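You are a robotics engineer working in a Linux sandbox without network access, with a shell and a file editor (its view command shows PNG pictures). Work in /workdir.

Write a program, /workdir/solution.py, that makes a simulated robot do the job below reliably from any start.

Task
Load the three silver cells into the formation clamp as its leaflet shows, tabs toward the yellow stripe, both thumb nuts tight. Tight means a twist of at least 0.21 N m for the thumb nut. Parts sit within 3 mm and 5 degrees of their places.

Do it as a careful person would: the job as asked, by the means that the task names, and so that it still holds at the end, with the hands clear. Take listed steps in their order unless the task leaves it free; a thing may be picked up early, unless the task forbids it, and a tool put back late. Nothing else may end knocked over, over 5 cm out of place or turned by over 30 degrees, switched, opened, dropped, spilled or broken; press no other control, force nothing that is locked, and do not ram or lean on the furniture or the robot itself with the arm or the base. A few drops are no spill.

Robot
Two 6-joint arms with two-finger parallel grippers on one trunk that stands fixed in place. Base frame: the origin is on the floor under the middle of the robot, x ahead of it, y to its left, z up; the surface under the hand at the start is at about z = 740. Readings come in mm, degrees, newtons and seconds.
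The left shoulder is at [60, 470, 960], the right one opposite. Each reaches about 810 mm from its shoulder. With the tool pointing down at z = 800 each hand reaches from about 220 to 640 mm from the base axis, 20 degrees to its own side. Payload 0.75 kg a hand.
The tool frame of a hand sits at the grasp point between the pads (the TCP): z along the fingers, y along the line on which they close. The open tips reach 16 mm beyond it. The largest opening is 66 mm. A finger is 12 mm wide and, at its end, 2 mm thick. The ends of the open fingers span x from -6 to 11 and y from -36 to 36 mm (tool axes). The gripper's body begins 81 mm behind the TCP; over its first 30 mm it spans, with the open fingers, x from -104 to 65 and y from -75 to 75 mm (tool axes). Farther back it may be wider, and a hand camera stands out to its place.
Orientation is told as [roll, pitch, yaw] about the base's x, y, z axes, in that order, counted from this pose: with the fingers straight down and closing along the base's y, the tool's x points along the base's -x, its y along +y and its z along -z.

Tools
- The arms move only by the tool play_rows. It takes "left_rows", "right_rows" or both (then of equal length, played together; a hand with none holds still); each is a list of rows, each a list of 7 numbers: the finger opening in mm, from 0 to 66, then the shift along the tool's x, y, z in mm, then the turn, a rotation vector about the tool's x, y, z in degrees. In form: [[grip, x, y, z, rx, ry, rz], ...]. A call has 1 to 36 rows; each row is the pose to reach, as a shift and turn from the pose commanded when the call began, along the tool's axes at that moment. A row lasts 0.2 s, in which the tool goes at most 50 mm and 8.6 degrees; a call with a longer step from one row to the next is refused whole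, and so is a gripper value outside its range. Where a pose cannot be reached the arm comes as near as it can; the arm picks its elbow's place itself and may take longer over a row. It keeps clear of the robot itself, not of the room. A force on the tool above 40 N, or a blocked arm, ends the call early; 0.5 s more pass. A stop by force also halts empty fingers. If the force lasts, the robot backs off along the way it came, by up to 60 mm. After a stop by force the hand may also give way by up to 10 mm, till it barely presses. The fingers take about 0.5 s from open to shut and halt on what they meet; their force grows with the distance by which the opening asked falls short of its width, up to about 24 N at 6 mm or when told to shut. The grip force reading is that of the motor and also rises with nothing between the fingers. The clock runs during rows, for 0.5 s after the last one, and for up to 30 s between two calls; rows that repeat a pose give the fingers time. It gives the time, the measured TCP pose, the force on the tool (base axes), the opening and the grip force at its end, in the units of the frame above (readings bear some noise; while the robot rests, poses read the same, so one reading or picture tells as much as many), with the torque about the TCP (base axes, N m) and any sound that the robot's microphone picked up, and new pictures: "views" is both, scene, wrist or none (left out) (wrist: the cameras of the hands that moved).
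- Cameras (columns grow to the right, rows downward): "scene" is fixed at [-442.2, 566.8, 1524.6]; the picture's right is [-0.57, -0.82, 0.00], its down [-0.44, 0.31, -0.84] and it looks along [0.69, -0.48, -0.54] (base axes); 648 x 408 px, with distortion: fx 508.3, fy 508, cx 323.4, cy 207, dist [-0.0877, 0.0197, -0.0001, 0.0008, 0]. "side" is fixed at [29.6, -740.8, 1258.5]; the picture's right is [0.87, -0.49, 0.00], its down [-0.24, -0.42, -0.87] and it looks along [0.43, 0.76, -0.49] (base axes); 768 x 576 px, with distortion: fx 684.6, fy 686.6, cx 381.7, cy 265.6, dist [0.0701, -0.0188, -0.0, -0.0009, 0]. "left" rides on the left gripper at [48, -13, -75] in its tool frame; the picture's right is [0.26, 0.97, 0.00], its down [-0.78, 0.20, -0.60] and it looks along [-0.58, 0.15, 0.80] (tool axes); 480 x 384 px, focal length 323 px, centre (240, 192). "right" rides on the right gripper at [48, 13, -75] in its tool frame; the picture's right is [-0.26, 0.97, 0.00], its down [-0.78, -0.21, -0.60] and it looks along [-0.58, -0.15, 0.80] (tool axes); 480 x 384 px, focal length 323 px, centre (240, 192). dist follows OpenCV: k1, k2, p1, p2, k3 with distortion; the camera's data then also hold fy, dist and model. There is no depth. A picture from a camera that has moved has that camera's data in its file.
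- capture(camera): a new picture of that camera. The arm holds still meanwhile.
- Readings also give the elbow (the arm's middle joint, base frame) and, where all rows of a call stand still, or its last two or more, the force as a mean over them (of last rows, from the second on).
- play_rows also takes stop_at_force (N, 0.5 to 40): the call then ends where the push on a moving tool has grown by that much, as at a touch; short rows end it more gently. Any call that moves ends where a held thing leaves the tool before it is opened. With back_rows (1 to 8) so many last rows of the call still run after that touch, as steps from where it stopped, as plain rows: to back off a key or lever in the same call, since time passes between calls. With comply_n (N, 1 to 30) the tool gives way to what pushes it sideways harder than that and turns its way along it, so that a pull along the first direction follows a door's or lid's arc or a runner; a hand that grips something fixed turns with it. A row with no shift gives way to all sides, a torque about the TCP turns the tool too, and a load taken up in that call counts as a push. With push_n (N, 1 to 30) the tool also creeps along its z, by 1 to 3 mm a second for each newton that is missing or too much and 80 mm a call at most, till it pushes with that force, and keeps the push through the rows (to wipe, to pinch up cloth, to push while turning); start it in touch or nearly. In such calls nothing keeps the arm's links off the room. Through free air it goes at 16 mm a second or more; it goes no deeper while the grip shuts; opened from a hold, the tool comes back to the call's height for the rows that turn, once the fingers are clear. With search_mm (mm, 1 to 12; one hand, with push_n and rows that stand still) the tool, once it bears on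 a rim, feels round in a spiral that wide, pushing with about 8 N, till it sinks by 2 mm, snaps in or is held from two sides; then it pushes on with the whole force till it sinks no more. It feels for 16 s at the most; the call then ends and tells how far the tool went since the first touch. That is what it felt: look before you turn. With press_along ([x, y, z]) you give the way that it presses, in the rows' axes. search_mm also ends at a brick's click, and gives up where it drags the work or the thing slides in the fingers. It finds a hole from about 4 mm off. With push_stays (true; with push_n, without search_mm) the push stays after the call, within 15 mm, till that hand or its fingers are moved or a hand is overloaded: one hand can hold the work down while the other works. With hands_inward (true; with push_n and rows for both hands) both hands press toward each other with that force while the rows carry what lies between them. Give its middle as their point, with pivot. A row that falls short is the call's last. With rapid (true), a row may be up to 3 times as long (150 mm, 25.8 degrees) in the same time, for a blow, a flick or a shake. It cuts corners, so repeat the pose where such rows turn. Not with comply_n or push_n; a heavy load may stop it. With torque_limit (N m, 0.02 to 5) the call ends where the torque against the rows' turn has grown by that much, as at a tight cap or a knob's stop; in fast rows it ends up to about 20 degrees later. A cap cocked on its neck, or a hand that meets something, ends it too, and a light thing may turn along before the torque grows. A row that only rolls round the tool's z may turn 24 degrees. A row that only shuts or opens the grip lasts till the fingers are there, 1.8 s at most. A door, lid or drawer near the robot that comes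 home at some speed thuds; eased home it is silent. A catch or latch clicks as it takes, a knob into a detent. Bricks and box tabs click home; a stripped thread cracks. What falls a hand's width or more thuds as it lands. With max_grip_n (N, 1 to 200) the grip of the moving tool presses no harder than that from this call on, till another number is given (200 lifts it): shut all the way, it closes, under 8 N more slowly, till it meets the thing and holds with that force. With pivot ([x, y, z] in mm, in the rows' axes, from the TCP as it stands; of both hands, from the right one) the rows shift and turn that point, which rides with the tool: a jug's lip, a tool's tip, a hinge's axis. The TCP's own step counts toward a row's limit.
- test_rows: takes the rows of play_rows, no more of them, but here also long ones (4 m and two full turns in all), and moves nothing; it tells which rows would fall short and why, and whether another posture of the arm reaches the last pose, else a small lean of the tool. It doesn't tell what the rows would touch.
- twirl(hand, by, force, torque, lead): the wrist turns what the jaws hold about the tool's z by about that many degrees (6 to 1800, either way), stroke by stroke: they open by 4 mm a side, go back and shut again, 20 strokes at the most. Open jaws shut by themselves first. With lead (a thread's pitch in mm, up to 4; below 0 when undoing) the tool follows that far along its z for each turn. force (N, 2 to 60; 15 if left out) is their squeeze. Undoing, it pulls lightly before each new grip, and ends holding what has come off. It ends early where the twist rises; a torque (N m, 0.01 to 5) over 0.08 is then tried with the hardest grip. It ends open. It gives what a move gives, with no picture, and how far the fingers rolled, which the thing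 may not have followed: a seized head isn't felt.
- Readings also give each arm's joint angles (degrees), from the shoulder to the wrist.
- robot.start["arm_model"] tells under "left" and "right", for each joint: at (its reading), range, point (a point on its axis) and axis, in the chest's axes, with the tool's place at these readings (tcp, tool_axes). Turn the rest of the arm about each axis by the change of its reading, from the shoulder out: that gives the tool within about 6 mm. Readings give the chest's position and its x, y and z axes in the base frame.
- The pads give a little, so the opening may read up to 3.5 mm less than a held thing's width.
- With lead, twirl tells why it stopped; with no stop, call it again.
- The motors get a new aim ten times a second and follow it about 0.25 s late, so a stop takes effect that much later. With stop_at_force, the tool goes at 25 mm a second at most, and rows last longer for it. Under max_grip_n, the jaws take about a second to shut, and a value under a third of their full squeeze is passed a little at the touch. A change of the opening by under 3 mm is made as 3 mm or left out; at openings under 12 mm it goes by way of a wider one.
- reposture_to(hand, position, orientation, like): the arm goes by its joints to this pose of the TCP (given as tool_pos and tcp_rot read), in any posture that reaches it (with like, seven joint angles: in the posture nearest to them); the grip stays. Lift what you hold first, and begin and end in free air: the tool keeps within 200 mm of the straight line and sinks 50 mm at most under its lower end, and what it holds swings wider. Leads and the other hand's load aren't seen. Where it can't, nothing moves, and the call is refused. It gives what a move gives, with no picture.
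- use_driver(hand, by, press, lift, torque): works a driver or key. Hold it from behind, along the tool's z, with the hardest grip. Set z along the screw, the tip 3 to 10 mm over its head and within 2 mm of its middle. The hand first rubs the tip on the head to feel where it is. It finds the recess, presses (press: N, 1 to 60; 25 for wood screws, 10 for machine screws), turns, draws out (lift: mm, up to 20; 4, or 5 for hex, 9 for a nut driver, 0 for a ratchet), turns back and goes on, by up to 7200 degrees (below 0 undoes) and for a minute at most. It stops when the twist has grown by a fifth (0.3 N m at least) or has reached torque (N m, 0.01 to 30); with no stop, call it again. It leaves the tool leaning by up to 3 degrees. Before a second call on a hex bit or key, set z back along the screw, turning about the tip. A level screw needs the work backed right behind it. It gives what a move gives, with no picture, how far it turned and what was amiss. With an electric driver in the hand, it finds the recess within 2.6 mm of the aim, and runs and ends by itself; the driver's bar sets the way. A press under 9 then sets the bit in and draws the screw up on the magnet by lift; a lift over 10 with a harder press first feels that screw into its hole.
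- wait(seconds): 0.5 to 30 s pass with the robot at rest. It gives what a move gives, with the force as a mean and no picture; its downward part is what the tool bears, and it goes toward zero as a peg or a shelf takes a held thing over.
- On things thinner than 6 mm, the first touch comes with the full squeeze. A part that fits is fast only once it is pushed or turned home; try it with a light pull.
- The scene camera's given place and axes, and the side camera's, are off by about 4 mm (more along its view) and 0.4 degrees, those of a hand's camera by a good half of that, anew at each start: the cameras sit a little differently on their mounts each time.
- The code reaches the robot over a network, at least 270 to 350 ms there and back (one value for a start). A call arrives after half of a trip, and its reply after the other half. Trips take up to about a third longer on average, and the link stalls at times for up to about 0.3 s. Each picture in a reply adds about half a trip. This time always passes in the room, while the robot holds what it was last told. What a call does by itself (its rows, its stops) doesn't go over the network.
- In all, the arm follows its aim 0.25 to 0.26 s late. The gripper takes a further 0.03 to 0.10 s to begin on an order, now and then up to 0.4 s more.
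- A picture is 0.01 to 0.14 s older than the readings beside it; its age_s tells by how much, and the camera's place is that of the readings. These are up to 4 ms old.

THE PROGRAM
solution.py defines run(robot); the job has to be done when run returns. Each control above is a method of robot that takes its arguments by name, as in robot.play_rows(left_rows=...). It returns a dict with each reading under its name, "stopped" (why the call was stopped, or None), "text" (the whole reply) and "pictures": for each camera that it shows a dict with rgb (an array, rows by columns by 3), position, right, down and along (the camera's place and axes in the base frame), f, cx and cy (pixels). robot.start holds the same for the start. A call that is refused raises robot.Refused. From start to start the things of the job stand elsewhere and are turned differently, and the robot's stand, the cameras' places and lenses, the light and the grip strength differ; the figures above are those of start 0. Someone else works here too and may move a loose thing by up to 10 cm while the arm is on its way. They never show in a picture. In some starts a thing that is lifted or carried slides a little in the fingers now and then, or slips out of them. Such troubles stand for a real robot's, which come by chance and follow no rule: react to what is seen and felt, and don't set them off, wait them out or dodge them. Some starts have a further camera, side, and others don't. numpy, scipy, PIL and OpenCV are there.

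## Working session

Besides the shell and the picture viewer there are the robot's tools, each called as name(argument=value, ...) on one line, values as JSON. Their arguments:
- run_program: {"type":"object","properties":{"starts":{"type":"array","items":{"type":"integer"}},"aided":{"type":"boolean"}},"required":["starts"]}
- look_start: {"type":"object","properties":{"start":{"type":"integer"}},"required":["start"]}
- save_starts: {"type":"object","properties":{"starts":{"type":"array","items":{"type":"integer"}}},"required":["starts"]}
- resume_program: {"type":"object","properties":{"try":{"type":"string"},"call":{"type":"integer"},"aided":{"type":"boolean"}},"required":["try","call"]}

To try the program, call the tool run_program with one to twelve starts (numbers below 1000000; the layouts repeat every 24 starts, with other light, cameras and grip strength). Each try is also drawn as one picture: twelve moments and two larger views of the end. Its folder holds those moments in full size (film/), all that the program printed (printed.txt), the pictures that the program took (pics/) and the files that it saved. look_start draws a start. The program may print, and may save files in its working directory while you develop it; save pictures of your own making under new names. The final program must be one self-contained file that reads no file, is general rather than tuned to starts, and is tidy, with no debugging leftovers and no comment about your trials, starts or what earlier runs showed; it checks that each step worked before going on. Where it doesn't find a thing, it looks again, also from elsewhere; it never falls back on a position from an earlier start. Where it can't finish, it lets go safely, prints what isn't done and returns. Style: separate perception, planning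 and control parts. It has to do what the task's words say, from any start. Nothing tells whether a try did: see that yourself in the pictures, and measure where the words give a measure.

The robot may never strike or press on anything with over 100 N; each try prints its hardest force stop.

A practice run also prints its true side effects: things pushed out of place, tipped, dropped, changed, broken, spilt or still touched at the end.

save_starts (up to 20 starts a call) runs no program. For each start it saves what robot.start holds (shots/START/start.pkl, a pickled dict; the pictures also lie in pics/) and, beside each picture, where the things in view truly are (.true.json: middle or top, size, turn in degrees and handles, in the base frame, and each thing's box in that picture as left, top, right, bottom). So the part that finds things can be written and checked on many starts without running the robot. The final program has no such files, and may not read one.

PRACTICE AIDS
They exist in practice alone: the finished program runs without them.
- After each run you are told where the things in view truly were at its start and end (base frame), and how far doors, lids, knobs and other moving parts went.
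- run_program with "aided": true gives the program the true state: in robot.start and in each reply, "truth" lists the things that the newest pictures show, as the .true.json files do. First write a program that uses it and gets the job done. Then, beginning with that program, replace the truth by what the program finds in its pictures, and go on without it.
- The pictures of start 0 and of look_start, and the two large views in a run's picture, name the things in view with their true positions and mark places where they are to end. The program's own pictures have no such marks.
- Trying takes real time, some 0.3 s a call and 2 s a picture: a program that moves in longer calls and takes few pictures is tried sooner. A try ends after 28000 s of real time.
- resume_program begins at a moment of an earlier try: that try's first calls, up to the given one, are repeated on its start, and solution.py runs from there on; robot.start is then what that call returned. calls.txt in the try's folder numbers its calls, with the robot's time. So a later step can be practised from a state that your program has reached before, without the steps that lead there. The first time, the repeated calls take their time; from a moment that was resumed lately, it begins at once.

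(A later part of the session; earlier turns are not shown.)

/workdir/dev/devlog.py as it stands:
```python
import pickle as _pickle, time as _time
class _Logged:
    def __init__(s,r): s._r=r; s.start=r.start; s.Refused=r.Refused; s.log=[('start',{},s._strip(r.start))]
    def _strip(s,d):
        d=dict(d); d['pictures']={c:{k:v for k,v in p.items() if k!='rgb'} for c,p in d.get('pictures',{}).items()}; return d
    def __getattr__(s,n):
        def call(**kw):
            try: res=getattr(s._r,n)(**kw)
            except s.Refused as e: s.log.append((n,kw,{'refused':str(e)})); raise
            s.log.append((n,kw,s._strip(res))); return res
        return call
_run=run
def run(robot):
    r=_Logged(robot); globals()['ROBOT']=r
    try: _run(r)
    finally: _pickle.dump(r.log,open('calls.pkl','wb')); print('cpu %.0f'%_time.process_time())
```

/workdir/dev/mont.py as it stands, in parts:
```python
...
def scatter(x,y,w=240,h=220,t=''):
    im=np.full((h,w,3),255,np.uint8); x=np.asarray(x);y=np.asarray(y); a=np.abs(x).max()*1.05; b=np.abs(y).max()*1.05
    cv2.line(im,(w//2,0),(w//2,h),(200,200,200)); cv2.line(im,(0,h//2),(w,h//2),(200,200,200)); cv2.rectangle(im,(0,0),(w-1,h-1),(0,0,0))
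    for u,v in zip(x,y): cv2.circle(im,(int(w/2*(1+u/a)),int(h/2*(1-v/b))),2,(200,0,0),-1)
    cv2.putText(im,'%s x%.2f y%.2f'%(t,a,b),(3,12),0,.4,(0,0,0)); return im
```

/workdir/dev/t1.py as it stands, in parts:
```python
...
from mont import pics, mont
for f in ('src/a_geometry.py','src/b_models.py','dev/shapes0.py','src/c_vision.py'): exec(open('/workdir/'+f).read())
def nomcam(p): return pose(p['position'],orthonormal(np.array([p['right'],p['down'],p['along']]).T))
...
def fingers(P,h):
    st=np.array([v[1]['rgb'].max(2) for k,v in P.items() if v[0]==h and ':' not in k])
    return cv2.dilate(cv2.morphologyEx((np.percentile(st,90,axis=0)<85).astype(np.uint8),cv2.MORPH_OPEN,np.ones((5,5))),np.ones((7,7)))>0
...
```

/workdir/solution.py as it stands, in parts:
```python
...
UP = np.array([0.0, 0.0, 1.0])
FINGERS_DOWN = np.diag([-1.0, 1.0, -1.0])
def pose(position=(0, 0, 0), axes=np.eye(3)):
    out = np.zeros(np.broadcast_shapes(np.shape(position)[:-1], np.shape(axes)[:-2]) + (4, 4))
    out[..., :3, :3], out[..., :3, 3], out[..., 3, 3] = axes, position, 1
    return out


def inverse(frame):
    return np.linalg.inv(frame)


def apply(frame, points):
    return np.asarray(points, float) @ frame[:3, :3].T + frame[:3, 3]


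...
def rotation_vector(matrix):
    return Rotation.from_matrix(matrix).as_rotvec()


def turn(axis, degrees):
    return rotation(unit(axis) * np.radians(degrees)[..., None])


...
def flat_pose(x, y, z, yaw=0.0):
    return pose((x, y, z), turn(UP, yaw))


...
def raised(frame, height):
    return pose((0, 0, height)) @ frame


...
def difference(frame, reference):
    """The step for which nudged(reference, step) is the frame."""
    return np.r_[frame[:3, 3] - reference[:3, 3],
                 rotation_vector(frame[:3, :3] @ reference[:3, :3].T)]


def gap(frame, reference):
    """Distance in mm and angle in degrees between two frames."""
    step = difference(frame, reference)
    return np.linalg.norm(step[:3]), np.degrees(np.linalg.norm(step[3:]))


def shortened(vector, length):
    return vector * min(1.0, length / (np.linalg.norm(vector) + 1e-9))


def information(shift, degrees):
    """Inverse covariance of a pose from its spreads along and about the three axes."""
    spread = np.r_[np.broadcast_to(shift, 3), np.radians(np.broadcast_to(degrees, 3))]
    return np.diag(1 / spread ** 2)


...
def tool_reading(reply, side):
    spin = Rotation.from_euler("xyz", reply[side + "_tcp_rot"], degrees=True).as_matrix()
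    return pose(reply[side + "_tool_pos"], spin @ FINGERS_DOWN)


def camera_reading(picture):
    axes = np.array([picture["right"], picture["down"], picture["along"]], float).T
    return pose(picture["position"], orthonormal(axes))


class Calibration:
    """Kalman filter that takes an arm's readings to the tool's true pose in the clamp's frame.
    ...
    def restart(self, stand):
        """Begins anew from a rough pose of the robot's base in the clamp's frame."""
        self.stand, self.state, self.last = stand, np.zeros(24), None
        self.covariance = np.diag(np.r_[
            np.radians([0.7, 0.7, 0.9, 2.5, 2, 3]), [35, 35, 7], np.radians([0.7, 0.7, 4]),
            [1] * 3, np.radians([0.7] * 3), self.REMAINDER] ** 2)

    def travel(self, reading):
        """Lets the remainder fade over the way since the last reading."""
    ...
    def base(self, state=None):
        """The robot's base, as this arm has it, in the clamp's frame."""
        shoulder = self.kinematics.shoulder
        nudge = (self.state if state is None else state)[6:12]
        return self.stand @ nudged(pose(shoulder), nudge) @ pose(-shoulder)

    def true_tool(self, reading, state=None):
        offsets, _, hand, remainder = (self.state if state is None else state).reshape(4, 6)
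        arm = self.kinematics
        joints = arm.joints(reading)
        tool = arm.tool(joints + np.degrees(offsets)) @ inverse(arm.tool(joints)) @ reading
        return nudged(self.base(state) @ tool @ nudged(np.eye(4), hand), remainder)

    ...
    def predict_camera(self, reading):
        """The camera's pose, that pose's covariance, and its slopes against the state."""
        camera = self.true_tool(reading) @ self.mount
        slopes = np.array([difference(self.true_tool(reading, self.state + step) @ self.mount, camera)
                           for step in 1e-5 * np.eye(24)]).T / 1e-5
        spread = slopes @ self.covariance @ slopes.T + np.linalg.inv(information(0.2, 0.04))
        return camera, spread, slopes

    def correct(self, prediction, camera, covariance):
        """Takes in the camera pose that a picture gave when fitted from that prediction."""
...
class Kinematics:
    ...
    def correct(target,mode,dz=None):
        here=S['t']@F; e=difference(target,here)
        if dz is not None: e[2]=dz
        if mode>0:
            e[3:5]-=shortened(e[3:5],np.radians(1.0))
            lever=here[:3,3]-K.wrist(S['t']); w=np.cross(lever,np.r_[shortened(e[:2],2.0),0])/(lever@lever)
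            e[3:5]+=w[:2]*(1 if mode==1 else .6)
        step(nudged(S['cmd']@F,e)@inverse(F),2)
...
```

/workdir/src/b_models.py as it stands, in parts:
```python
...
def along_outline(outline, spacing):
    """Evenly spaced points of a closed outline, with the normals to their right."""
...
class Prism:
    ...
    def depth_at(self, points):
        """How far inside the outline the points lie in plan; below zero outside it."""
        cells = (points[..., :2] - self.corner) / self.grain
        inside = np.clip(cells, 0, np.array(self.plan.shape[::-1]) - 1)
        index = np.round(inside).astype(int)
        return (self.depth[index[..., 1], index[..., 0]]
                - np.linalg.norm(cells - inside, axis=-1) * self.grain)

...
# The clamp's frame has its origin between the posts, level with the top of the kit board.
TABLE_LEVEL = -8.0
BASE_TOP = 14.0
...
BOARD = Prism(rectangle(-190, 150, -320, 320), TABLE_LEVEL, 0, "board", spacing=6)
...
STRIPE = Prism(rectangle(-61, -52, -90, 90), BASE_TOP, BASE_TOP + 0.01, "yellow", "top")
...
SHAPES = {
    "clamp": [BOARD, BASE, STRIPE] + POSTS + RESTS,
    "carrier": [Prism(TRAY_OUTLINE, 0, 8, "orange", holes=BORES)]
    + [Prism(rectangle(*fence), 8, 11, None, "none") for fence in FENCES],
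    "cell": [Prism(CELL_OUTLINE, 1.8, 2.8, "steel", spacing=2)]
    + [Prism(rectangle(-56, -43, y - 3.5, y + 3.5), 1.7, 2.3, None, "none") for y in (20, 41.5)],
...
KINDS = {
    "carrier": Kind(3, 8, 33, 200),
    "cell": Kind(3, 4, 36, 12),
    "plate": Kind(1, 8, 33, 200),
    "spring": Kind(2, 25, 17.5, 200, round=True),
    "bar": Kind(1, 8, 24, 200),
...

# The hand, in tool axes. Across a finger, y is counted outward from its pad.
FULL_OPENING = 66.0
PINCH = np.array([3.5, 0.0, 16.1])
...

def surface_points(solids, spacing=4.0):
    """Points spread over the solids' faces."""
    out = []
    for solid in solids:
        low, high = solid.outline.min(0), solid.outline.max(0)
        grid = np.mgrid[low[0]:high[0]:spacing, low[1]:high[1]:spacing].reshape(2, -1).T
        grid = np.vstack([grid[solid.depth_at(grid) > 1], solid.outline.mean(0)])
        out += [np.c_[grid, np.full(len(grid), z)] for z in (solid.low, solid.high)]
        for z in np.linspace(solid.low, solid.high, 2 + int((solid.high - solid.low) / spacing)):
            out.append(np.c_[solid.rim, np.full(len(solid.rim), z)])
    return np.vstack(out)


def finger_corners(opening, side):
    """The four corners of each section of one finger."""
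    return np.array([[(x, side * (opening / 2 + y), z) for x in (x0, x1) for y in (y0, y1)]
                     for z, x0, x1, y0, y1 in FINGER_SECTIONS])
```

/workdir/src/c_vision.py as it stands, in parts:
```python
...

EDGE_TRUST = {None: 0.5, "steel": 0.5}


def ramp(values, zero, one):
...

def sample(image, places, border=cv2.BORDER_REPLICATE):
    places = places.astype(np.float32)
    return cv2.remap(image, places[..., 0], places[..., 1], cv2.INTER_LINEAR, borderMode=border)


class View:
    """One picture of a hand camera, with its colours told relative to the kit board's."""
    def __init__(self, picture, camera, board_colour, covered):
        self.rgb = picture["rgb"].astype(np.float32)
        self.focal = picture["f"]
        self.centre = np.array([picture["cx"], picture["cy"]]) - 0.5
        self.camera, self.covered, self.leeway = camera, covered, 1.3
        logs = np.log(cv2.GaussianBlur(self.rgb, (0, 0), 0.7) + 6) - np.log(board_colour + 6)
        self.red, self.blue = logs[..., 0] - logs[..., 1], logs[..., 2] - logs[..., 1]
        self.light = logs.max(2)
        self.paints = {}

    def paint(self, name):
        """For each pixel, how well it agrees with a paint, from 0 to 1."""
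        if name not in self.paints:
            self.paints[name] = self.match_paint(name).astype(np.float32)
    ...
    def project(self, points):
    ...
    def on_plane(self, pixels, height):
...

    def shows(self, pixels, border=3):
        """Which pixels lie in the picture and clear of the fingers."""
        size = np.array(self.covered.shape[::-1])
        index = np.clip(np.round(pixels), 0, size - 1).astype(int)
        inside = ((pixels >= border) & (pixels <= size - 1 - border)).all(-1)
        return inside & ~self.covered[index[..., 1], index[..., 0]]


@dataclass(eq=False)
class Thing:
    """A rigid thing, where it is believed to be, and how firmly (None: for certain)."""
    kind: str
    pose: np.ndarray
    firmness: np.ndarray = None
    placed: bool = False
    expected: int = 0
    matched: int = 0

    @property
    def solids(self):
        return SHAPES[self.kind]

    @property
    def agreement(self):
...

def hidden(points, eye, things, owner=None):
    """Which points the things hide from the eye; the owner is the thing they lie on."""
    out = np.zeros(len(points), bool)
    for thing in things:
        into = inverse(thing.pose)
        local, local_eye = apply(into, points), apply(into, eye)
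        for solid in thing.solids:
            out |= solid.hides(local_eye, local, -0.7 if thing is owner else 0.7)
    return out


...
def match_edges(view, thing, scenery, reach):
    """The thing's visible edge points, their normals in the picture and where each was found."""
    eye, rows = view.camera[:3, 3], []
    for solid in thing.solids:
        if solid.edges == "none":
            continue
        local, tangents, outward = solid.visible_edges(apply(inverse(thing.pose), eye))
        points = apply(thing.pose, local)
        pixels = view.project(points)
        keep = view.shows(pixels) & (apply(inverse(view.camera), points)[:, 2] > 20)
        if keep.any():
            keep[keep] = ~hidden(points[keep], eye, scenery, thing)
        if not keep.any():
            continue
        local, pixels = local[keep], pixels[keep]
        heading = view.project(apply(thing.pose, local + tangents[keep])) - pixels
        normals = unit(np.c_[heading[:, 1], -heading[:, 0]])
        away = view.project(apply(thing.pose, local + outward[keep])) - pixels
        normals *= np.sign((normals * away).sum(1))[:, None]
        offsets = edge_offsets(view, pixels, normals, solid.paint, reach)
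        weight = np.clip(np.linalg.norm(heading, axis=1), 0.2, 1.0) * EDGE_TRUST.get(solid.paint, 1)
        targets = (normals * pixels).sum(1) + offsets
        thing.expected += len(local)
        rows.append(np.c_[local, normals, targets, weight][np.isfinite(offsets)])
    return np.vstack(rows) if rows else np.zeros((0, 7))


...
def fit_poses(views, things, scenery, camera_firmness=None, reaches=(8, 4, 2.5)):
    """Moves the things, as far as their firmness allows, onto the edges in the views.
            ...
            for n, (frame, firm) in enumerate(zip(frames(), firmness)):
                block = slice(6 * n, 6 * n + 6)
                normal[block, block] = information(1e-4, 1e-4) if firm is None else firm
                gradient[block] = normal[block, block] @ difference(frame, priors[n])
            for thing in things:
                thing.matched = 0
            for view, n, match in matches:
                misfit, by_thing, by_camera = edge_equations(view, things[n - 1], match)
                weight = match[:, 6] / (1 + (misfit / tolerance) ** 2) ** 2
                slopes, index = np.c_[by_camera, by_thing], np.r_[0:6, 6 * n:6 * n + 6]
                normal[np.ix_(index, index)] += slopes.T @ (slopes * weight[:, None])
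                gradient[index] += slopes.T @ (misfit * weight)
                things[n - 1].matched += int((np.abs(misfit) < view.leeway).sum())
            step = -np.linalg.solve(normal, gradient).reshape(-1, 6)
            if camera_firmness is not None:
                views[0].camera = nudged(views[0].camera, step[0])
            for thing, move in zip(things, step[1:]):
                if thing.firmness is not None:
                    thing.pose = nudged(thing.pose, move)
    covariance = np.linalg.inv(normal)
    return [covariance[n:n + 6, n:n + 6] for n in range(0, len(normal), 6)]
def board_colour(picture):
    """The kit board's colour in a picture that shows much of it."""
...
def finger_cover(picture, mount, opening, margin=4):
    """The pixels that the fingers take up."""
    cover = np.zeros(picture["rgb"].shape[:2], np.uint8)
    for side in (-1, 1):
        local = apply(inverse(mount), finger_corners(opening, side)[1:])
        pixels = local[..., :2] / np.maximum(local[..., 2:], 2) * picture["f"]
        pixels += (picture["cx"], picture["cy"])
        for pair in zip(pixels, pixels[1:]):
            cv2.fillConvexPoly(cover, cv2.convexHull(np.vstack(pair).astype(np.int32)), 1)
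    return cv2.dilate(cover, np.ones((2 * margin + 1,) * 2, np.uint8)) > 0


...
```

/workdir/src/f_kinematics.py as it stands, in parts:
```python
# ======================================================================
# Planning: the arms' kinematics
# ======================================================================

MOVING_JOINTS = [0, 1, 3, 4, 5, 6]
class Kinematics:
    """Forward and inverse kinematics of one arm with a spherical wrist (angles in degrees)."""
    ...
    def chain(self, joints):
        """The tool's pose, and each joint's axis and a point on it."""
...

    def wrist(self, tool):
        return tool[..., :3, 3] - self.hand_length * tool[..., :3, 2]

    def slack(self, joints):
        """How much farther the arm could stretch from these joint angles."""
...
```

```bash
cd /workdir && python3 - <<'EOF'
s=open('src/f_kinematics.py').read()
s=s.replace('''    def wrist(self, tool):''','''    def jacobian(self, joints, offset):
        """Nudge of a frame that rides at that offset from the TCP, for a degree of each joint."""
        tool, axes, points = self.chain(joints)
        return np.radians(np.vstack([np.cross(axes, apply(tool, offset) - points).T, axes.T]))

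    def wrist(self, tool):''')
open('src/f_kinematics.py','w').write(s)
s=open('src/c_vision.py').read()
s=s.replace('''        self.camera, self.covered, self.leeway = camera, covered, 1.3
''','''        self.camera, self.covered = camera, covered
''')
s=s.replace('''    def shows(self, pixels, border=3):
        """Which pixels lie in the picture and clear of the fingers."""
        size = np.array(self.covered.shape[::-1])
        index = np.clip(np.round(pixels), 0, size - 1).astype(int)
        inside = ((pixels >= border) & (pixels <= size - 1 - border)).all(-1)
        return inside & ~self.covered[index[..., 1], index[..., 0]]
''','''    def shows(self, pixels, border=3):
        """Which pixels lie in the picture and clear of the fingers."""
        size = np.array(self.covered.shape[::-1])
        index = np.clip(np.round(pixels), 0, size - 1).astype(int)
        inside = ((pixels >= border) & (pixels <= size - 1 - border)).all(-1)
        return inside & ~self.covered[index[..., 1], index[..., 0]]

    def silhouette(self, things):
        """The pixels that the things take up, the kit board aside."""
        mask = np.zeros(self.covered.shape, np.uint8)
        for thing in things:
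            for solid in thing.solids:
                if solid is BOARD:
                    continue
                low, high = (self.project(apply(thing.pose, np.insert(solid.outline, 2, z, 1)))
                             for z in (solid.low, solid.high))
                low, high = (np.clip(16 * ring, -1e5, 1e5).astype(np.int32) for ring in (low, high))
                sides = np.stack([low, high, np.roll(high, 1, 0), np.roll(low, 1, 0)], 1)
                for polygon in [low, high, *sides]:
                    cv2.fillPoly(mask, [polygon], 1, shift=4)
        return mask > 0
''')
s=s.replace('''        weight = np.clip(np.linalg.norm(heading, axis=1), 0.2, 1.0) * EDGE_TRUST.get(solid.paint, 1)
''','''        weight = np.clip(np.linalg.norm(heading, axis=1), 0.2, 1.0) * EDGE_TRUST.get(solid.paint, 1)
''')
s=s.replace('''                weight = match[:, 6] / (1 + (misfit / tolerance) ** 2) ** 2
''','''                blur = np.hypot(1, MODEL_ERROR * np.linalg.norm(by_thing[:, :3], axis=1))
                weight = match[:, 6] / (blur * (1 + (misfit / (tolerance * blur)) ** 2)) ** 2
''')
s=s.replace("int((np.abs(misfit) < view.leeway).sum())","int((np.abs(misfit) < 1.25 * blur).sum())")
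s=s.replace('''EDGE_TRUST = {None: 0.5, "steel": 0.5}
''','''EDGE_TRUST = {None: 0.5, "steel": 0.5}
MODEL_ERROR = 0.3
''').replace("# ======================================================================\n\n\nEDGE","# ======================================================================\n\nEDGE")
s=s.replace('''def sample(image''','''def widened(mask, radius):
    disc = cv2.getStructuringElement(cv2.MORPH_ELLIPSE, (2 * radius + 1,) * 2)
    return cv2.dilate(mask.astype(np.uint8), disc) > 0


def sample(image''',1)
s=s.replace('''def sample(image, places, border=cv2.BORDER_REPLICATE):
    places = places.astype(np.float32)
    return cv2.remap(image, places[..., 0], places[..., 1], cv2.INTER_LINEAR, borderMode=border)''','''def sample(image, places):
    places = places.astype(np.float32)
    return cv2.remap(image.astype(np.float32, copy=False), places[..., 0], places[..., 1],
                     cv2.INTER_LINEAR, borderMode=cv2.BORDER_REPLICATE)''')
s=s.replace("    return cv2.dilate(cover, np.ones((2 * margin + 1,) * 2, np.uint8)) > 0","    return widened(cover, margin)")
# Thing moves to the models
a=s.index('@dataclass(eq=False)'); b=s.index('def hidden(')
thing=s[a:b]; s=s[:a]+s[b:]
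open('src/c_vision.py','w').write(s)
m=open('src/b_models.py').read()
a=m.index('def surface_points'); b=m.index('def finger_corners')
m=m[:a]+m[b:]
m=m.replace('# The hand, in tool axes.','''
def surface_points(solids, spacing):
    """Points spread over the solids' faces."""
    out = []
    for solid in solids:
        low, high = solid.outline.min(0), solid.outline.max(0)
        grid = np.mgrid[low[0]:high[0]:spacing, low[1]:high[1]:spacing].reshape(2, -1).T
        grid = grid[solid.depth_at(grid) > 0.5]
        rim = along_outline(solid.outline, spacing)[0]
        out += [np.insert(grid, 2, z, 1) for z in (solid.low, solid.high)]
        for z in np.linspace(solid.low, solid.high, 2 + int((solid.high - solid.low) / spacing)):
            out.append(np.insert(rim, 2, z, 1))
    return np.vstack(out)


SKINS = {kind: surface_points(solids, 1.3) for kind, solids in SHAPES.items()}


'''+thing+'# The hand, in tool axes.')
m+='''class Relief:
    """The height of the work area, cell by cell."""
    GRAIN = 2.0
    CORNER = np.array([-360.0, -700.0])
    SIZE = np.array([400, 700])

    def __init__(self, things, ground=TABLE_LEVEL):
        self.heights = np.zeros(self.SIZE, np.float32) + ground
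        for thing in things:
            points = apply(thing.pose, SKINS[thing.kind])
            np.maximum.at(self.heights, self.cells(points), points[:, 2])
        self.spread = {0: self.heights}

    @classmethod
    def grid(cls, height):
        """The middles of all cells, at one height."""
        cells = np.indices(cls.SIZE).transpose(1, 2, 0)
        return np.insert(cls.CORNER + (cells + 0.5) * cls.GRAIN, 2, height, 2)

    def cells(self, points):
        cells = np.clip(((points[..., :2] - self.CORNER) / self.GRAIN).astype(int), 0, self.SIZE - 1)
        return cells[..., 0], cells[..., 1]

    def under(self, points, radius=0):
        """The greatest height within that radius of each point."""
        if radius not in self.spread:
            width = 2 * round(radius / self.GRAIN) + 1
            disc = cv2.getStructuringElement(cv2.MORPH_ELLIPSE, (width, width))
            self.spread[radius] = cv2.dilate(self.heights, disc)
        return self.spread[radius][self.cells(points)]

    def laid(self, kind, frame):
        """The pose in which a part, let down from that pose, comes to bear on something."""
        points = apply(frame, SKINS[kind])
        return raised(frame, np.percentile(self.under(points) - points[:, 2], 97))


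'''
open('src/b_models.py','w').write(m)
EOF
cat > src/c_xsearch.py <<'EOF'
# ======================================================================
# Perception: finding things whose place is not known
# ======================================================================

FLAT = information((12, 12, 0.3), (0.3, 0.3, 20))
ASKEW = information((12, 12, 4), (15, 15, 20))


def plan_evidence(views, paint, grid, known):
    """Seen from above, for or against a paint at each grid point: from -1 to 1, 0 if unseen."""
    total, weights = 0, 1e-12
    for view in views:
        pixels = view.project(grid)
        weight = view.shows(pixels) * (sample(view.silhouette(known), pixels) < 0.5)
        weight = weight / np.sum((grid - view.camera[:3, 3]) ** 2, -1)
        total = total + weight * (2 * np.minimum(sample(view.paint(paint), pixels), 1) - 1)
        weights = weights + weight
    return (total / weights).astype(np.float32)


def stencil(solid, yaw, grain):
    """A filter that answers 1 to a solid's outline filled with its paint and ringed by others."""
    reach = int((np.linalg.norm(solid.outline, axis=1).max() + 10) / grain)
    offsets = (np.indices((2 * reach + 1,) * 2).transpose(1, 2, 0) - reach) * grain
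    depth = solid.depth_at(offsets @ turn(UP, yaw)[:2, :2])
    inside, ring = depth > 0, (depth < -2) & (depth > -10)
    return ((inside / inside.sum() - ring / ring.sum()) / 2).astype(np.float32)


def best_outline(views, solids, grid, known):
    """The score and flat pose of the best match of some solids' outlines on a grid."""
    grain = grid[1, 0, 0] - grid[0, 0, 0]
    evidence = [plan_evidence(views, solid.paint, grid + solid.high * UP, known) for solid in solids]
    best = (-np.inf, None)
    for yaw in range(0, 360, 5):
        score = np.mean([cv2.filter2D(plan, -1, stencil(solid, yaw, grain), borderType=cv2.BORDER_CONSTANT)
                         for plan, solid in zip(evidence, solids)], 0)
        if score.max() > best[0]:
            best = score.max(), flat_pose(*grid[np.unravel_index(score.argmax(), score.shape)], yaw)
    return best


def overlap(views, thing, known):
    """How well a part's silhouettes and the patches of its paint there cover each other."""
    common = either = 0
    for view in views:
        shape = view.silhouette([thing])
        clear = widened(shape, 4) & ~view.covered & ~view.silhouette(known)
        painted = widened(view.paint(thing.solids[0].paint) > 0.5, 2)
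        painted = ~widened(~painted, 2)
        common += (shape & painted & clear).sum()
        either += ((shape | painted) & clear).sum()
    return common / (either + 30)


def best_fit(views, guesses, known):
    """Of (kind, pose, firmness) guesses, the part that fits the views best, with its score."""
    ground, fitted = Relief(known), []
    for kind, frame, firmness in guesses:
        thing = Thing(kind, frame, firmness)
        for reaches in ((12, 6), (5, 2.5)):
            thing.pose = ground.laid(kind, thing.pose) if firmness is FLAT or reaches[0] > 5 else thing.pose
            covariance = fit_poses(views, [thing], known + [thing], reaches=reaches)[1]
        thing.firmness = np.linalg.inv(covariance)
        score = (overlap(views, thing, known) + thing.agreement) / 2
        fitted.append((score - 0.04 * (firmness is ASKEW), thing))
    return max(fitted, key=lambda pair: pair[0])


def find_flat_part(views, kind, known):
    """A carrier, cell, plate or bar that is not among the known things, or None."""
    grid = Relief.grid(0)[50:330, 70:630]
    score, frame = best_outline(views, SHAPES[kind][:1], grid, known)
    if score < 0.3:
        return None
    score, thing = best_fit(views, [(kind, frame, FLAT), (kind, frame, ASKEW)], known)
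    return thing if score > 0.5 else None


def yellow_spots(views, known):
    """Where yellow patches of the size of a spring or nut lie, the most often seen first."""
    spots = []
    for view in views:
        mask = (view.paint("yellow") > 0.5) & ~view.covered & ~widened(view.silhouette(known), 2)
        _, _, stats, middles = cv2.connectedComponentsWithStats(widened(mask, 1).astype(np.uint8))
        points = view.on_plane(middles, 5)
        areas = stats[:, 4] * np.sum((points - view.camera[:3, 3]) ** 2, 1) / view.focal ** 2
        spots += list(points[(areas > 180) & (areas < 1400) & (np.abs(points[:, 0]) < 270)])
    spots, middles = np.reshape(spots, (-1, 3)), []
    while len(spots):
        near = np.linalg.norm(spots[:, None] - spots, axis=2) < 18
        group = near[near.sum(1).argmax()]
        middles.append(spots[group].mean(0))
        spots = spots[~group]
    return middles


def find_round_part(views, spot, kinds, known):
    """The spring or nut, standing or not, that lies at a spot, with its score."""
    guesses = []
    for kind in kinds:
        attitudes = [(0, 0, FLAT), (0, 0, ASKEW)]
        if kind == "spring":
            attitudes += [(yaw, 90, FLAT) for yaw in range(0, 180, 45)]
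        else:
            attitudes += [(yaw, 35, ASKEW) for yaw in range(0, 360, 60)]
        guesses += [(kind, flat_pose(*spot, yaw) @ pose(axes=turn((1, 0, 0), tilt))
                     @ pose(-KINDS[kind].height / 2 * UP), firmness) for yaw, tilt, firmness in attitudes]
    return best_fit([view for view in views if view.shows(view.project(spot))], guesses, known)


def foreign_heights(views, known):
    """Heights to allow for where no view shows the bare table or something known."""
    grid = Relief.grid(TABLE_LEVEL)
    depth = BOARD.depth_at(grid)
    bare = (depth > -6) | (grid[..., 0] < BOARD.outline[:, 0].min())
    for view in views:
        pixels = view.project(grid)
        seen = view.shows(pixels)
        tint = np.stack([sample(view.red, pixels), sample(view.blue, pixels)], -1)
        rim = seen & (depth < -6) & (depth > -30)
        if rim.sum() > 500:
            bare |= seen & (np.linalg.norm(tint - np.median(tint[rim], 0), axis=-1) < 0.2)
        bare |= seen & (sample(widened(view.silhouette(known), 3), pixels) > 0.5)
    foreign = widened(~widened(bare, 3), 3).astype(np.uint8)
    inward = cv2.distanceTransform(foreign, cv2.DIST_L2, 5) * Relief.GRAIN
    behind = grid[..., 0] > BOARD.outline[:, 0].max() + 50
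    return TABLE_LEVEL + np.minimum(1.5 * inward, np.where(behind, 270, 100))


EOF
cat > src/e_scene.py <<'EOF'
# ======================================================================
# Perception: what is where
# ======================================================================


class Scene:
    """The clamp and the parts found so far, in the clamp's frame."""
    UNREST = np.linalg.inv(information((0.3, 0.3, 0.15), (0.15, 0.15, 0.25)))

    def __init__(self):
        self.clamp = Thing("clamp", np.eye(4))
        self.parts, self.colours = [], {}
        self.ground = TABLE_LEVEL

    @property
    def things(self):
        return [self.clamp] + self.parts

    def relief(self, *without):
        return Relief([thing for thing in self.things if thing not in without], self.ground)

    def missing(self, kind):
        return KINDS[kind].count - sum(part.kind == kind for part in self.parts)

    def view(self, arm, picture, camera):
        cover = finger_cover(picture, arm.calibration.mount, arm.opening)
        return View(picture, camera, self.colours[arm.side], cover)

    def find_clamp(self, arm, picture):
        """Sets an arm's calibration from a picture that shows the clamp; tells if it does."""
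        colour, calibration = board_colour(picture), arm.calibration
        if colour is None:
            return False
        self.colours[arm.side] = colour
        view = self.view(arm, picture, arm.reading @ calibration.mount)
        grid = np.insert(np.mgrid[100:900:4, -600:600:4].transpose(1, 2, 0), 2, BOARD_HEIGHT, 2)
        score, frame = best_outline([view], [BOARD, STRIPE], grid.astype(float), [])
        calibration.restart(inverse(frame))
        if score > 0.3:
            self.observe(arm, picture)
        return score > 0.3 and self.clamp.agreement > 0.5 and self.clamp.matched > 100

    def observe(self, arm, picture):
        """Brings the camera, the arm's calibration and the parts in view into agreement."""
        prediction = arm.calibration.predict_camera(arm.reading)
        camera, spread, _ = prediction
        view = self.view(arm, picture, camera)
        doubt = np.degrees(np.sqrt(np.trace(spread[3:, 3:])))
        reaches = (26, 18, 12, 6, 3) if doubt > 0.8 else (10, 5, 2.5)
        resting = [part for part in self.parts if part is not arm.held]
        before = [part.pose for part in resting]
        trusted = resting
        for _ in range(2):
            covariances = fit_poses([view], [self.clamp] + trusted, self.things,
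                                    np.linalg.inv(spread), reaches)
            agreeing = [part for part in trusted if part.agreement > 0.45 or part.expected < 8]
            if len(agreeing) == len(trusted):
                break
            fitted, trusted, view.camera = trusted, agreeing, camera
            for part, frame in zip(resting, before):
                part.pose = frame
        for part, covariance in zip(trusted, covariances[2:]):
            if part.matched >= 8:
                part.firmness = np.linalg.inv(covariance + self.UNREST)
        arm.calibration.correct(prediction, view.camera, covariances[0])
        return view

    def discover(self, views):
        """Looks in the views for the parts that are not known yet."""
        for kind in KINDS:
            while self.missing(kind) and not KINDS[kind].round:
                part = find_flat_part(views, kind, self.things)
                if part is None:
                    break
                self.parts.append(part)
        kinds = [kind for kind in KINDS if KINDS[kind].round and self.missing(kind)]
        spots = yellow_spots(views, self.things)[:8] if kinds else []
        found = [find_round_part(views, spot, kinds, self.things) for spot in spots]
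        for score, part in sorted(found, key=lambda pair: -pair[0]):
            apart = all(gap(part.pose, other.pose)[0] > 17 for other in self.parts)
            if score > 0.5 and apart and self.missing(part.kind):
                self.parts.append(part)


EOF
sed -i 's/^TABLE_LEVEL = -8.0/BOARD_HEIGHT = 748.0\nTABLE_LEVEL = -8.0/' src/b_models.py
cat > src/h_arm.py <<'EOF'
# ======================================================================
# Control: moving one arm
# ======================================================================


class Setback(Exception):
    """A step did not work, but may on another attempt."""


class Arm:
    """Moves one hand to true poses, allowing for the sag and friction of its joints."""

    # Degrees by which a joint's command lies beyond its reading as it turns up and as it turns
    # down, and how much farther it may stray.
    TURNING_UP = np.array([0.3, -0.45, -0.3, 0.08, 0.13, 0.27])
    TURNING_DOWN = np.array([-0.3, -1.75, -0.9, -0.08, -0.13, -0.27])
    STRAY = np.array([0.25, 0.8, 1.1, 0.4, 0.8, 0.45])
    AT_REST = (TURNING_UP + TURNING_DOWN) / 2

    def __init__(self, robot, side):
        self.robot, self.side = robot, side
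        self.sign = 1 if side == "left" else -1
        self.kinematics = Kinematics(robot.start, side)
        self.reply = robot.start
        self.reading = tool_reading(robot.start, side)
        mount = inverse(self.reading) @ camera_reading(robot.start["pictures"][side])
        self.calibration = Calibration(self.kinematics, mount)
        self.command = self.joints + self.AT_REST
        self.grip, self.squeeze = FULL_OPENING, None
        self.held = self.hold = None

    @property
    def tool(self):
        return self.calibration.true_tool(self.reading)

    @property
    def opening(self):
        return self.reply[self.side + "_gripper_width"]

    @property
    def joints(self):
        return self.kinematics.joints(self.reading)

    def read(self, reply):
        self.reply, self.reading = reply, tool_reading(reply, self.side)
        self.calibration.travel(self.reading)
        if self.held is not None:
            self.held.pose = self.tool @ self.hold
        return reply

    def picture(self):
        return self.robot.capture(camera=self.side)["pictures"][self.side]

    def play(self, commands, pressing=False, **options):
        """Commands a series of joint angles, one a row, in one call; tells what stopped it."""
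        origin = inverse(self.kinematics.tool(self.command))
        steps = [origin @ self.kinematics.tool(command) for command in commands]
        rows = [[float(self.grip), *step[:3, 3].tolist(),
                 *np.degrees(rotation_vector(step[:3, :3])).tolist()] for step in steps]
        try:
            reply = self.read(self.robot.play_rows(**{self.side + "_rows": rows}, **options))
        except self.robot.Refused as refusal:
            raise Setback(f"a move was refused: {refusal}") from refusal
        stopped = reply["stopped"] or ("out of reach" in reply["text"] and "out of reach")
        lead = self.AT_REST if stopped else commands[-1] - self.joints
        if not pressing:
            lead = np.clip(lead, self.TURNING_DOWN - self.STRAY, self.TURNING_UP + self.STRAY)
        self.command = self.joints + lead
        return stopped

    def follow(self, route, speed=30.0, **options):
        """Goes through a list of joint angles at up to that many mm a row, easing in and out."""
        route = np.array([self.joints] + list(route))
        tools = [self.kinematics.tool(joints) for joints in route]
        legs = [gap(a, b) for a, b in zip(tools, tools[1:])]
        marks = np.r_[0, np.cumsum([max(mm / speed, degrees / 6.0, 1e-6) for mm, degrees in legs])]
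        rows = int(np.ceil(marks[-1])) + 2
        pace = np.minimum(1, np.minimum(np.arange(1, rows + 1), np.arange(rows, 0, -1)) / 2.0)
        stations = np.r_[0, np.cumsum(pace)] * marks[-1] / pace.sum()
        path = np.array([np.interp(stations, marks, column) for column in route.T]).T
        lead, commands = self.command - self.joints, []
        for before, here in zip(path, path[1:]):
            lead = np.clip(lead + 2 * (here - before), self.TURNING_DOWN, self.TURNING_UP)
            commands.append(here + lead)
        for first in range(0, len(commands), 34):
            stopped = self.play(commands[first:first + 34], **options)
            if stopped:
                raise Setback(f"the {self.side} arm was stopped: {stopped}")

    def trim(self, frame, step, pressing=False, **options):
        """Nudges a frame that rides with the tool by a small step; tells what stopped it.

        The waist and shoulder stick, so the wrist stands in for them at the price of a slight
        tilt where they would have to reverse.
        """
        joints, lead = self.joints, self.command - self.joints
        slopes = self.kinematics.jacobian(joints, frame[:3, 3])
        into = np.kron(np.eye(2), self.calibration.base()[:3, :3])
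        scale = np.r_[0.4, 0.4, 0.6, np.radians([1.0, 1.0, 0.25])]
        slopes, wanted = into @ slopes / scale[:, None], step / scale
        effort = np.diag([6.0, 1.0, 0.5, 0.1, 0.1, 0.1])
        options_by_cost = []
        for waist, shoulder in ((0, 0), (0, 1), (1, 0), (1, 1)):
            used = slopes * (waist, shoulder, 1, 1, 1, 1)
            turns = np.linalg.solve(used.T @ used + effort, used.T @ wanted)
            play = np.where(turns > 0, np.maximum(self.TURNING_UP - lead, 0),
                            np.minimum(self.TURNING_DOWN - lead, 0)) * (np.abs(turns) > 0.04)
            cost = np.sum((wanted - used @ turns) ** 2) + turns @ effort @ turns + 3 * np.abs(play[:2]).sum()
            options_by_cost.append((cost, turns + play * (0.7, 0.7, 0.3, 0, 0, 0.5)))
        turns = min(options_by_cost, key=lambda pair: pair[0])[1]
        rows = 2 + int(np.abs(turns).max() / 1.2)
        return self.play([self.command + turns * (n + 1) / rows for n in range(rows)], pressing, **options)

    def correction(self, frame, target):
        """The step that takes a frame to its target, less the share that is mere scatter."""
        step = difference(target, self.tool @ frame)
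        step[:3] -= 0.4 * shortened(step[:3], 1.2)
        return step

    def set_grip(self, opening, squeeze=200, rows=3, pressing=False):
        self.grip = float(np.clip(opening, 0, FULL_OPENING))
        options = {} if squeeze == self.squeeze else {"max_grip_n": squeeze}
        self.squeeze = squeeze
        return self.play([self.command] * rows, pressing, **options)


EOF
cat > dev/exp5.py <<'EOF'
def tool_axes(yaw,lean_dir=0,lean=0):
    return turn([np.sin(np.radians(lean_dir)),-np.cos(np.radians(lean_dir)),0],lean)@turn(UP,yaw)@FINGERS_DOWN
def run(robot):
    out=open('exp.txt','w'); rng=np.random.default_rng(0)
    L=Arm(robot,'left'); a=Arm(robot,'right'); K=a.kinematics
    L.follow([K0 for K0 in [L.kinematics.joints(pose([300,380,1000],tool_axes(0)))]])
    F=pose(PINCH); res={}
    for pi,(p,R) in enumerate((([485,-42,880],tool_axes(-90,90,12)),([485,-42,880],tool_axes(-90,90,22)),([400,-220,860],tool_axes(-90)))):
      for i in range(10):
        T=pose(np.array(p)+rng.normal(0,2,3),R); a.follow([K.joints(raised(pose(rng.normal(0,10,3)*[1,1,0]-[20,20,0])@T,45))]); a.follow([K.joints(raised(T,15))],12)
        G=T@F; d=difference(a.tool@F,G); s='slack %.0f: [%.1f %.1f %.1f] '%(K.slack(K.joints(T)),d[0],d[1],d[2]-15); E=[]
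        for k,z in enumerate((10,8,6,4,4,4,4,2,0,-3,-6,-20,-35,-50)):
            a.trim(F,a.correction(F,raised(G,z))); d=difference(a.tool@F,G); E.append([np.hypot(d[0],d[1]),d[2]-z,np.degrees(d[5]),np.degrees(np.hypot(d[3],d[4]))])
            s+='(%.1f %.1f %.1f) '%(d[0],d[1],d[2]-z)
        print(s,file=out); res.setdefault(pi,[]).append(E)
    np.set_printoptions(suppress=True,linewidth=200,precision=1,floatmode='fixed')
    for k,E in res.items():
        E=np.sqrt((np.array(E)**2).mean(0)); print(k,'lat',E[:,0],'\n  z',E[:,1],'\n  yaw %.2f'%E[4:,2].mean(),'tilt',E[:,3])
EOF
cat > build.sh <<'EOF'
#!/bin/bash
# usage: build.sh [dev files...]
cd /workdir; cat src/*.py "$@" > solution.py; python3 -c "
import ast;ast.parse(open('/workdir/solution.py').read())"
EOF
chmod +x build.sh; ./build.sh dev/exp5.py dev/devlog.py; time python3 -c "exec(open('solution.py').read()); print({k:len(v) for k,v in SKINS.items()})"
```

```text
{'clamp': 306556, 'carrier': 14318, 'cell': 5936, 'plate': 12846, 'spring': 1029, 'bar': 6986, 'nut': 1768}
real	0m0.405s
user	0m0.450s
sys	0m0.078s
```

run_program(starts=[11])

```text
start 11: the program ran to its end; ended at 675 s after 481 calls; force stops 0; side effects: none; picture: runs/011_start11/film.png
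truly, at the start (base frame, mm): cell carrier middle [357.0, 185.0, 754.0], turned -90.0 degrees; bare pouch cell middle [346.0, -205.0, 758.0], turned -90.0 degrees; cell carrier middle [465.0, 185.0, 754.0], turned -90.0 degrees; bare pouch cell middle [454.0, -205.0, 758.0], turned -90.0 degrees; cell carrier middle [573.0, 185.0, 754.0], turned -90.0 degrees; bare pouch cell middle [562.0, -205.0, 758.0], turned -90.0 degrees; pressure plate middle [585.0, -30.0, 752.0], turned -90.0 degrees; die spring middle [335.0, -339.0, 760.0], turned -123.0 degrees; die spring middle [398.0, -117.0, 760.0], turned 74.0 degrees; bridge bar middle [340.0, -30.0, 752.0], turned -90.0 degrees; thumb nut middle [469.0, -335.0, 755.0], turned 178.0 degrees; thumb nut middle [594.0, -342.0, 755.0], turned -25.0 degrees; clamp base middle [471.0, -30.0, 800.0], turned -90.0 degrees; clamp kit board middle [465.0, -30.0, 748.0], turned -90.0 degrees; work t-shirt middle [484.0, -494.0, 786.0], its own corners (two of the hem, then the upper outer ends) [[442.0, -591.0, 742.0], [460.0, -560.0, 741.0], [523.0, -591.0, 770.0], [510.0, -589.0, 744.0]], the middle of its top edge [506.0, -435.0, 819.0], 12% lying open
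truly, at the end (base frame, mm): cell carrier middle [357.0, 185.0, 754.0], turned -90.0 degrees; bare pouch cell middle [346.0, -205.0, 758.0], turned -90.0 degrees; cell carrier middle [465.0, 185.0, 754.0], turned -90.0 degrees; bare pouch cell middle [454.0, -205.0, 758.0], turned -90.0 degrees; cell carrier middle [573.0, 185.0, 754.0], turned -90.0 degrees; bare pouch cell middle [562.0, -205.0, 758.0], turned -90.0 degrees; pressure plate middle [585.0, -30.0, 752.0], turned -90.0 degrees; die spring middle [335.0, -339.0, 760.0], turned -123.0 degrees; die spring middle [398.0, -117.0, 760.0], turned 74.0 degrees; bridge bar middle [340.0, -30.0, 752.0], turned -90.0 degrees; thumb nut middle [469.0, -335.0, 755.0], turned 178.0 degrees; thumb nut middle [594.0, -342.0, 755.0], turned -25.0 degrees; clamp base middle [470.0, -31.0, 800.0], turned -91.0 degrees; clamp kit board middle [465.0, -30.0, 748.0], turned -90.0 degrees; work t-shirt middle [484.0, -494.0, 786.0], its own corners (two of the hem, then the upper outer ends) [[442.0, -591.0, 742.0], [460.0, -560.0, 741.0], [523.0, -591.0, 770.0], [510.0, -589.0, 744.0]], the middle of its top edge [506.0, -435.0, 819.0], 12% lying open; knurled nut middle [592.0, 450.0, 795.0], turned -90.0 degrees
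0 lat [1.4 0.9 1.1 1.3 1.0 1.0 1.2 1.1 1.5 1.3 1.2 1.3 0.9 1.7] 
  z [2.5 1.7 2.7 2.1 3.2 3.5 2.4 1.3 2.5 3.6 2.5 2.6 2.3 2.0] 
  yaw 0.15 tilt [0.4 0.4 0.5 0.7 0.6 0.6 0.5 0.5 0.6 0.8 0.6 0.7 0.8 0.9]
1 lat [1.6 1.1 1.3 1.2 1.1 0.9 1.2 1.4 1.5 0.9 1.2 1.7 1.2 1.3] 
  z [2.1 2.0 1.7 1.9 1.5 1.2 1.6 2.3 1.7 1.9 2.0 2.3 1.3 1.8] 
  yaw 0.19 tilt [0.4 0.4 0.4 0.5 0.6 0.5 0.4 0.3 0.6 0.5 0.5 0.5 0.5 0.5]
2 lat [1.8 1.3 1.3 0.9 1.0 1.0 1.0 1.2 0.9 1.4 0.9 1.1 1.0 0.8] 
  z [2.3 1.1 1.0 1.0 1.0 1.2 0.9 1.4 1.3 1.6 1.2 1.1 1.1 1.0] 
  yaw 0.12 tilt [0.4 0.3 0.5 0.4 0.5 0.5 0.6 0.5 0.4 0.6 0.6 0.5 0.5 0.6]
cpu 2
```

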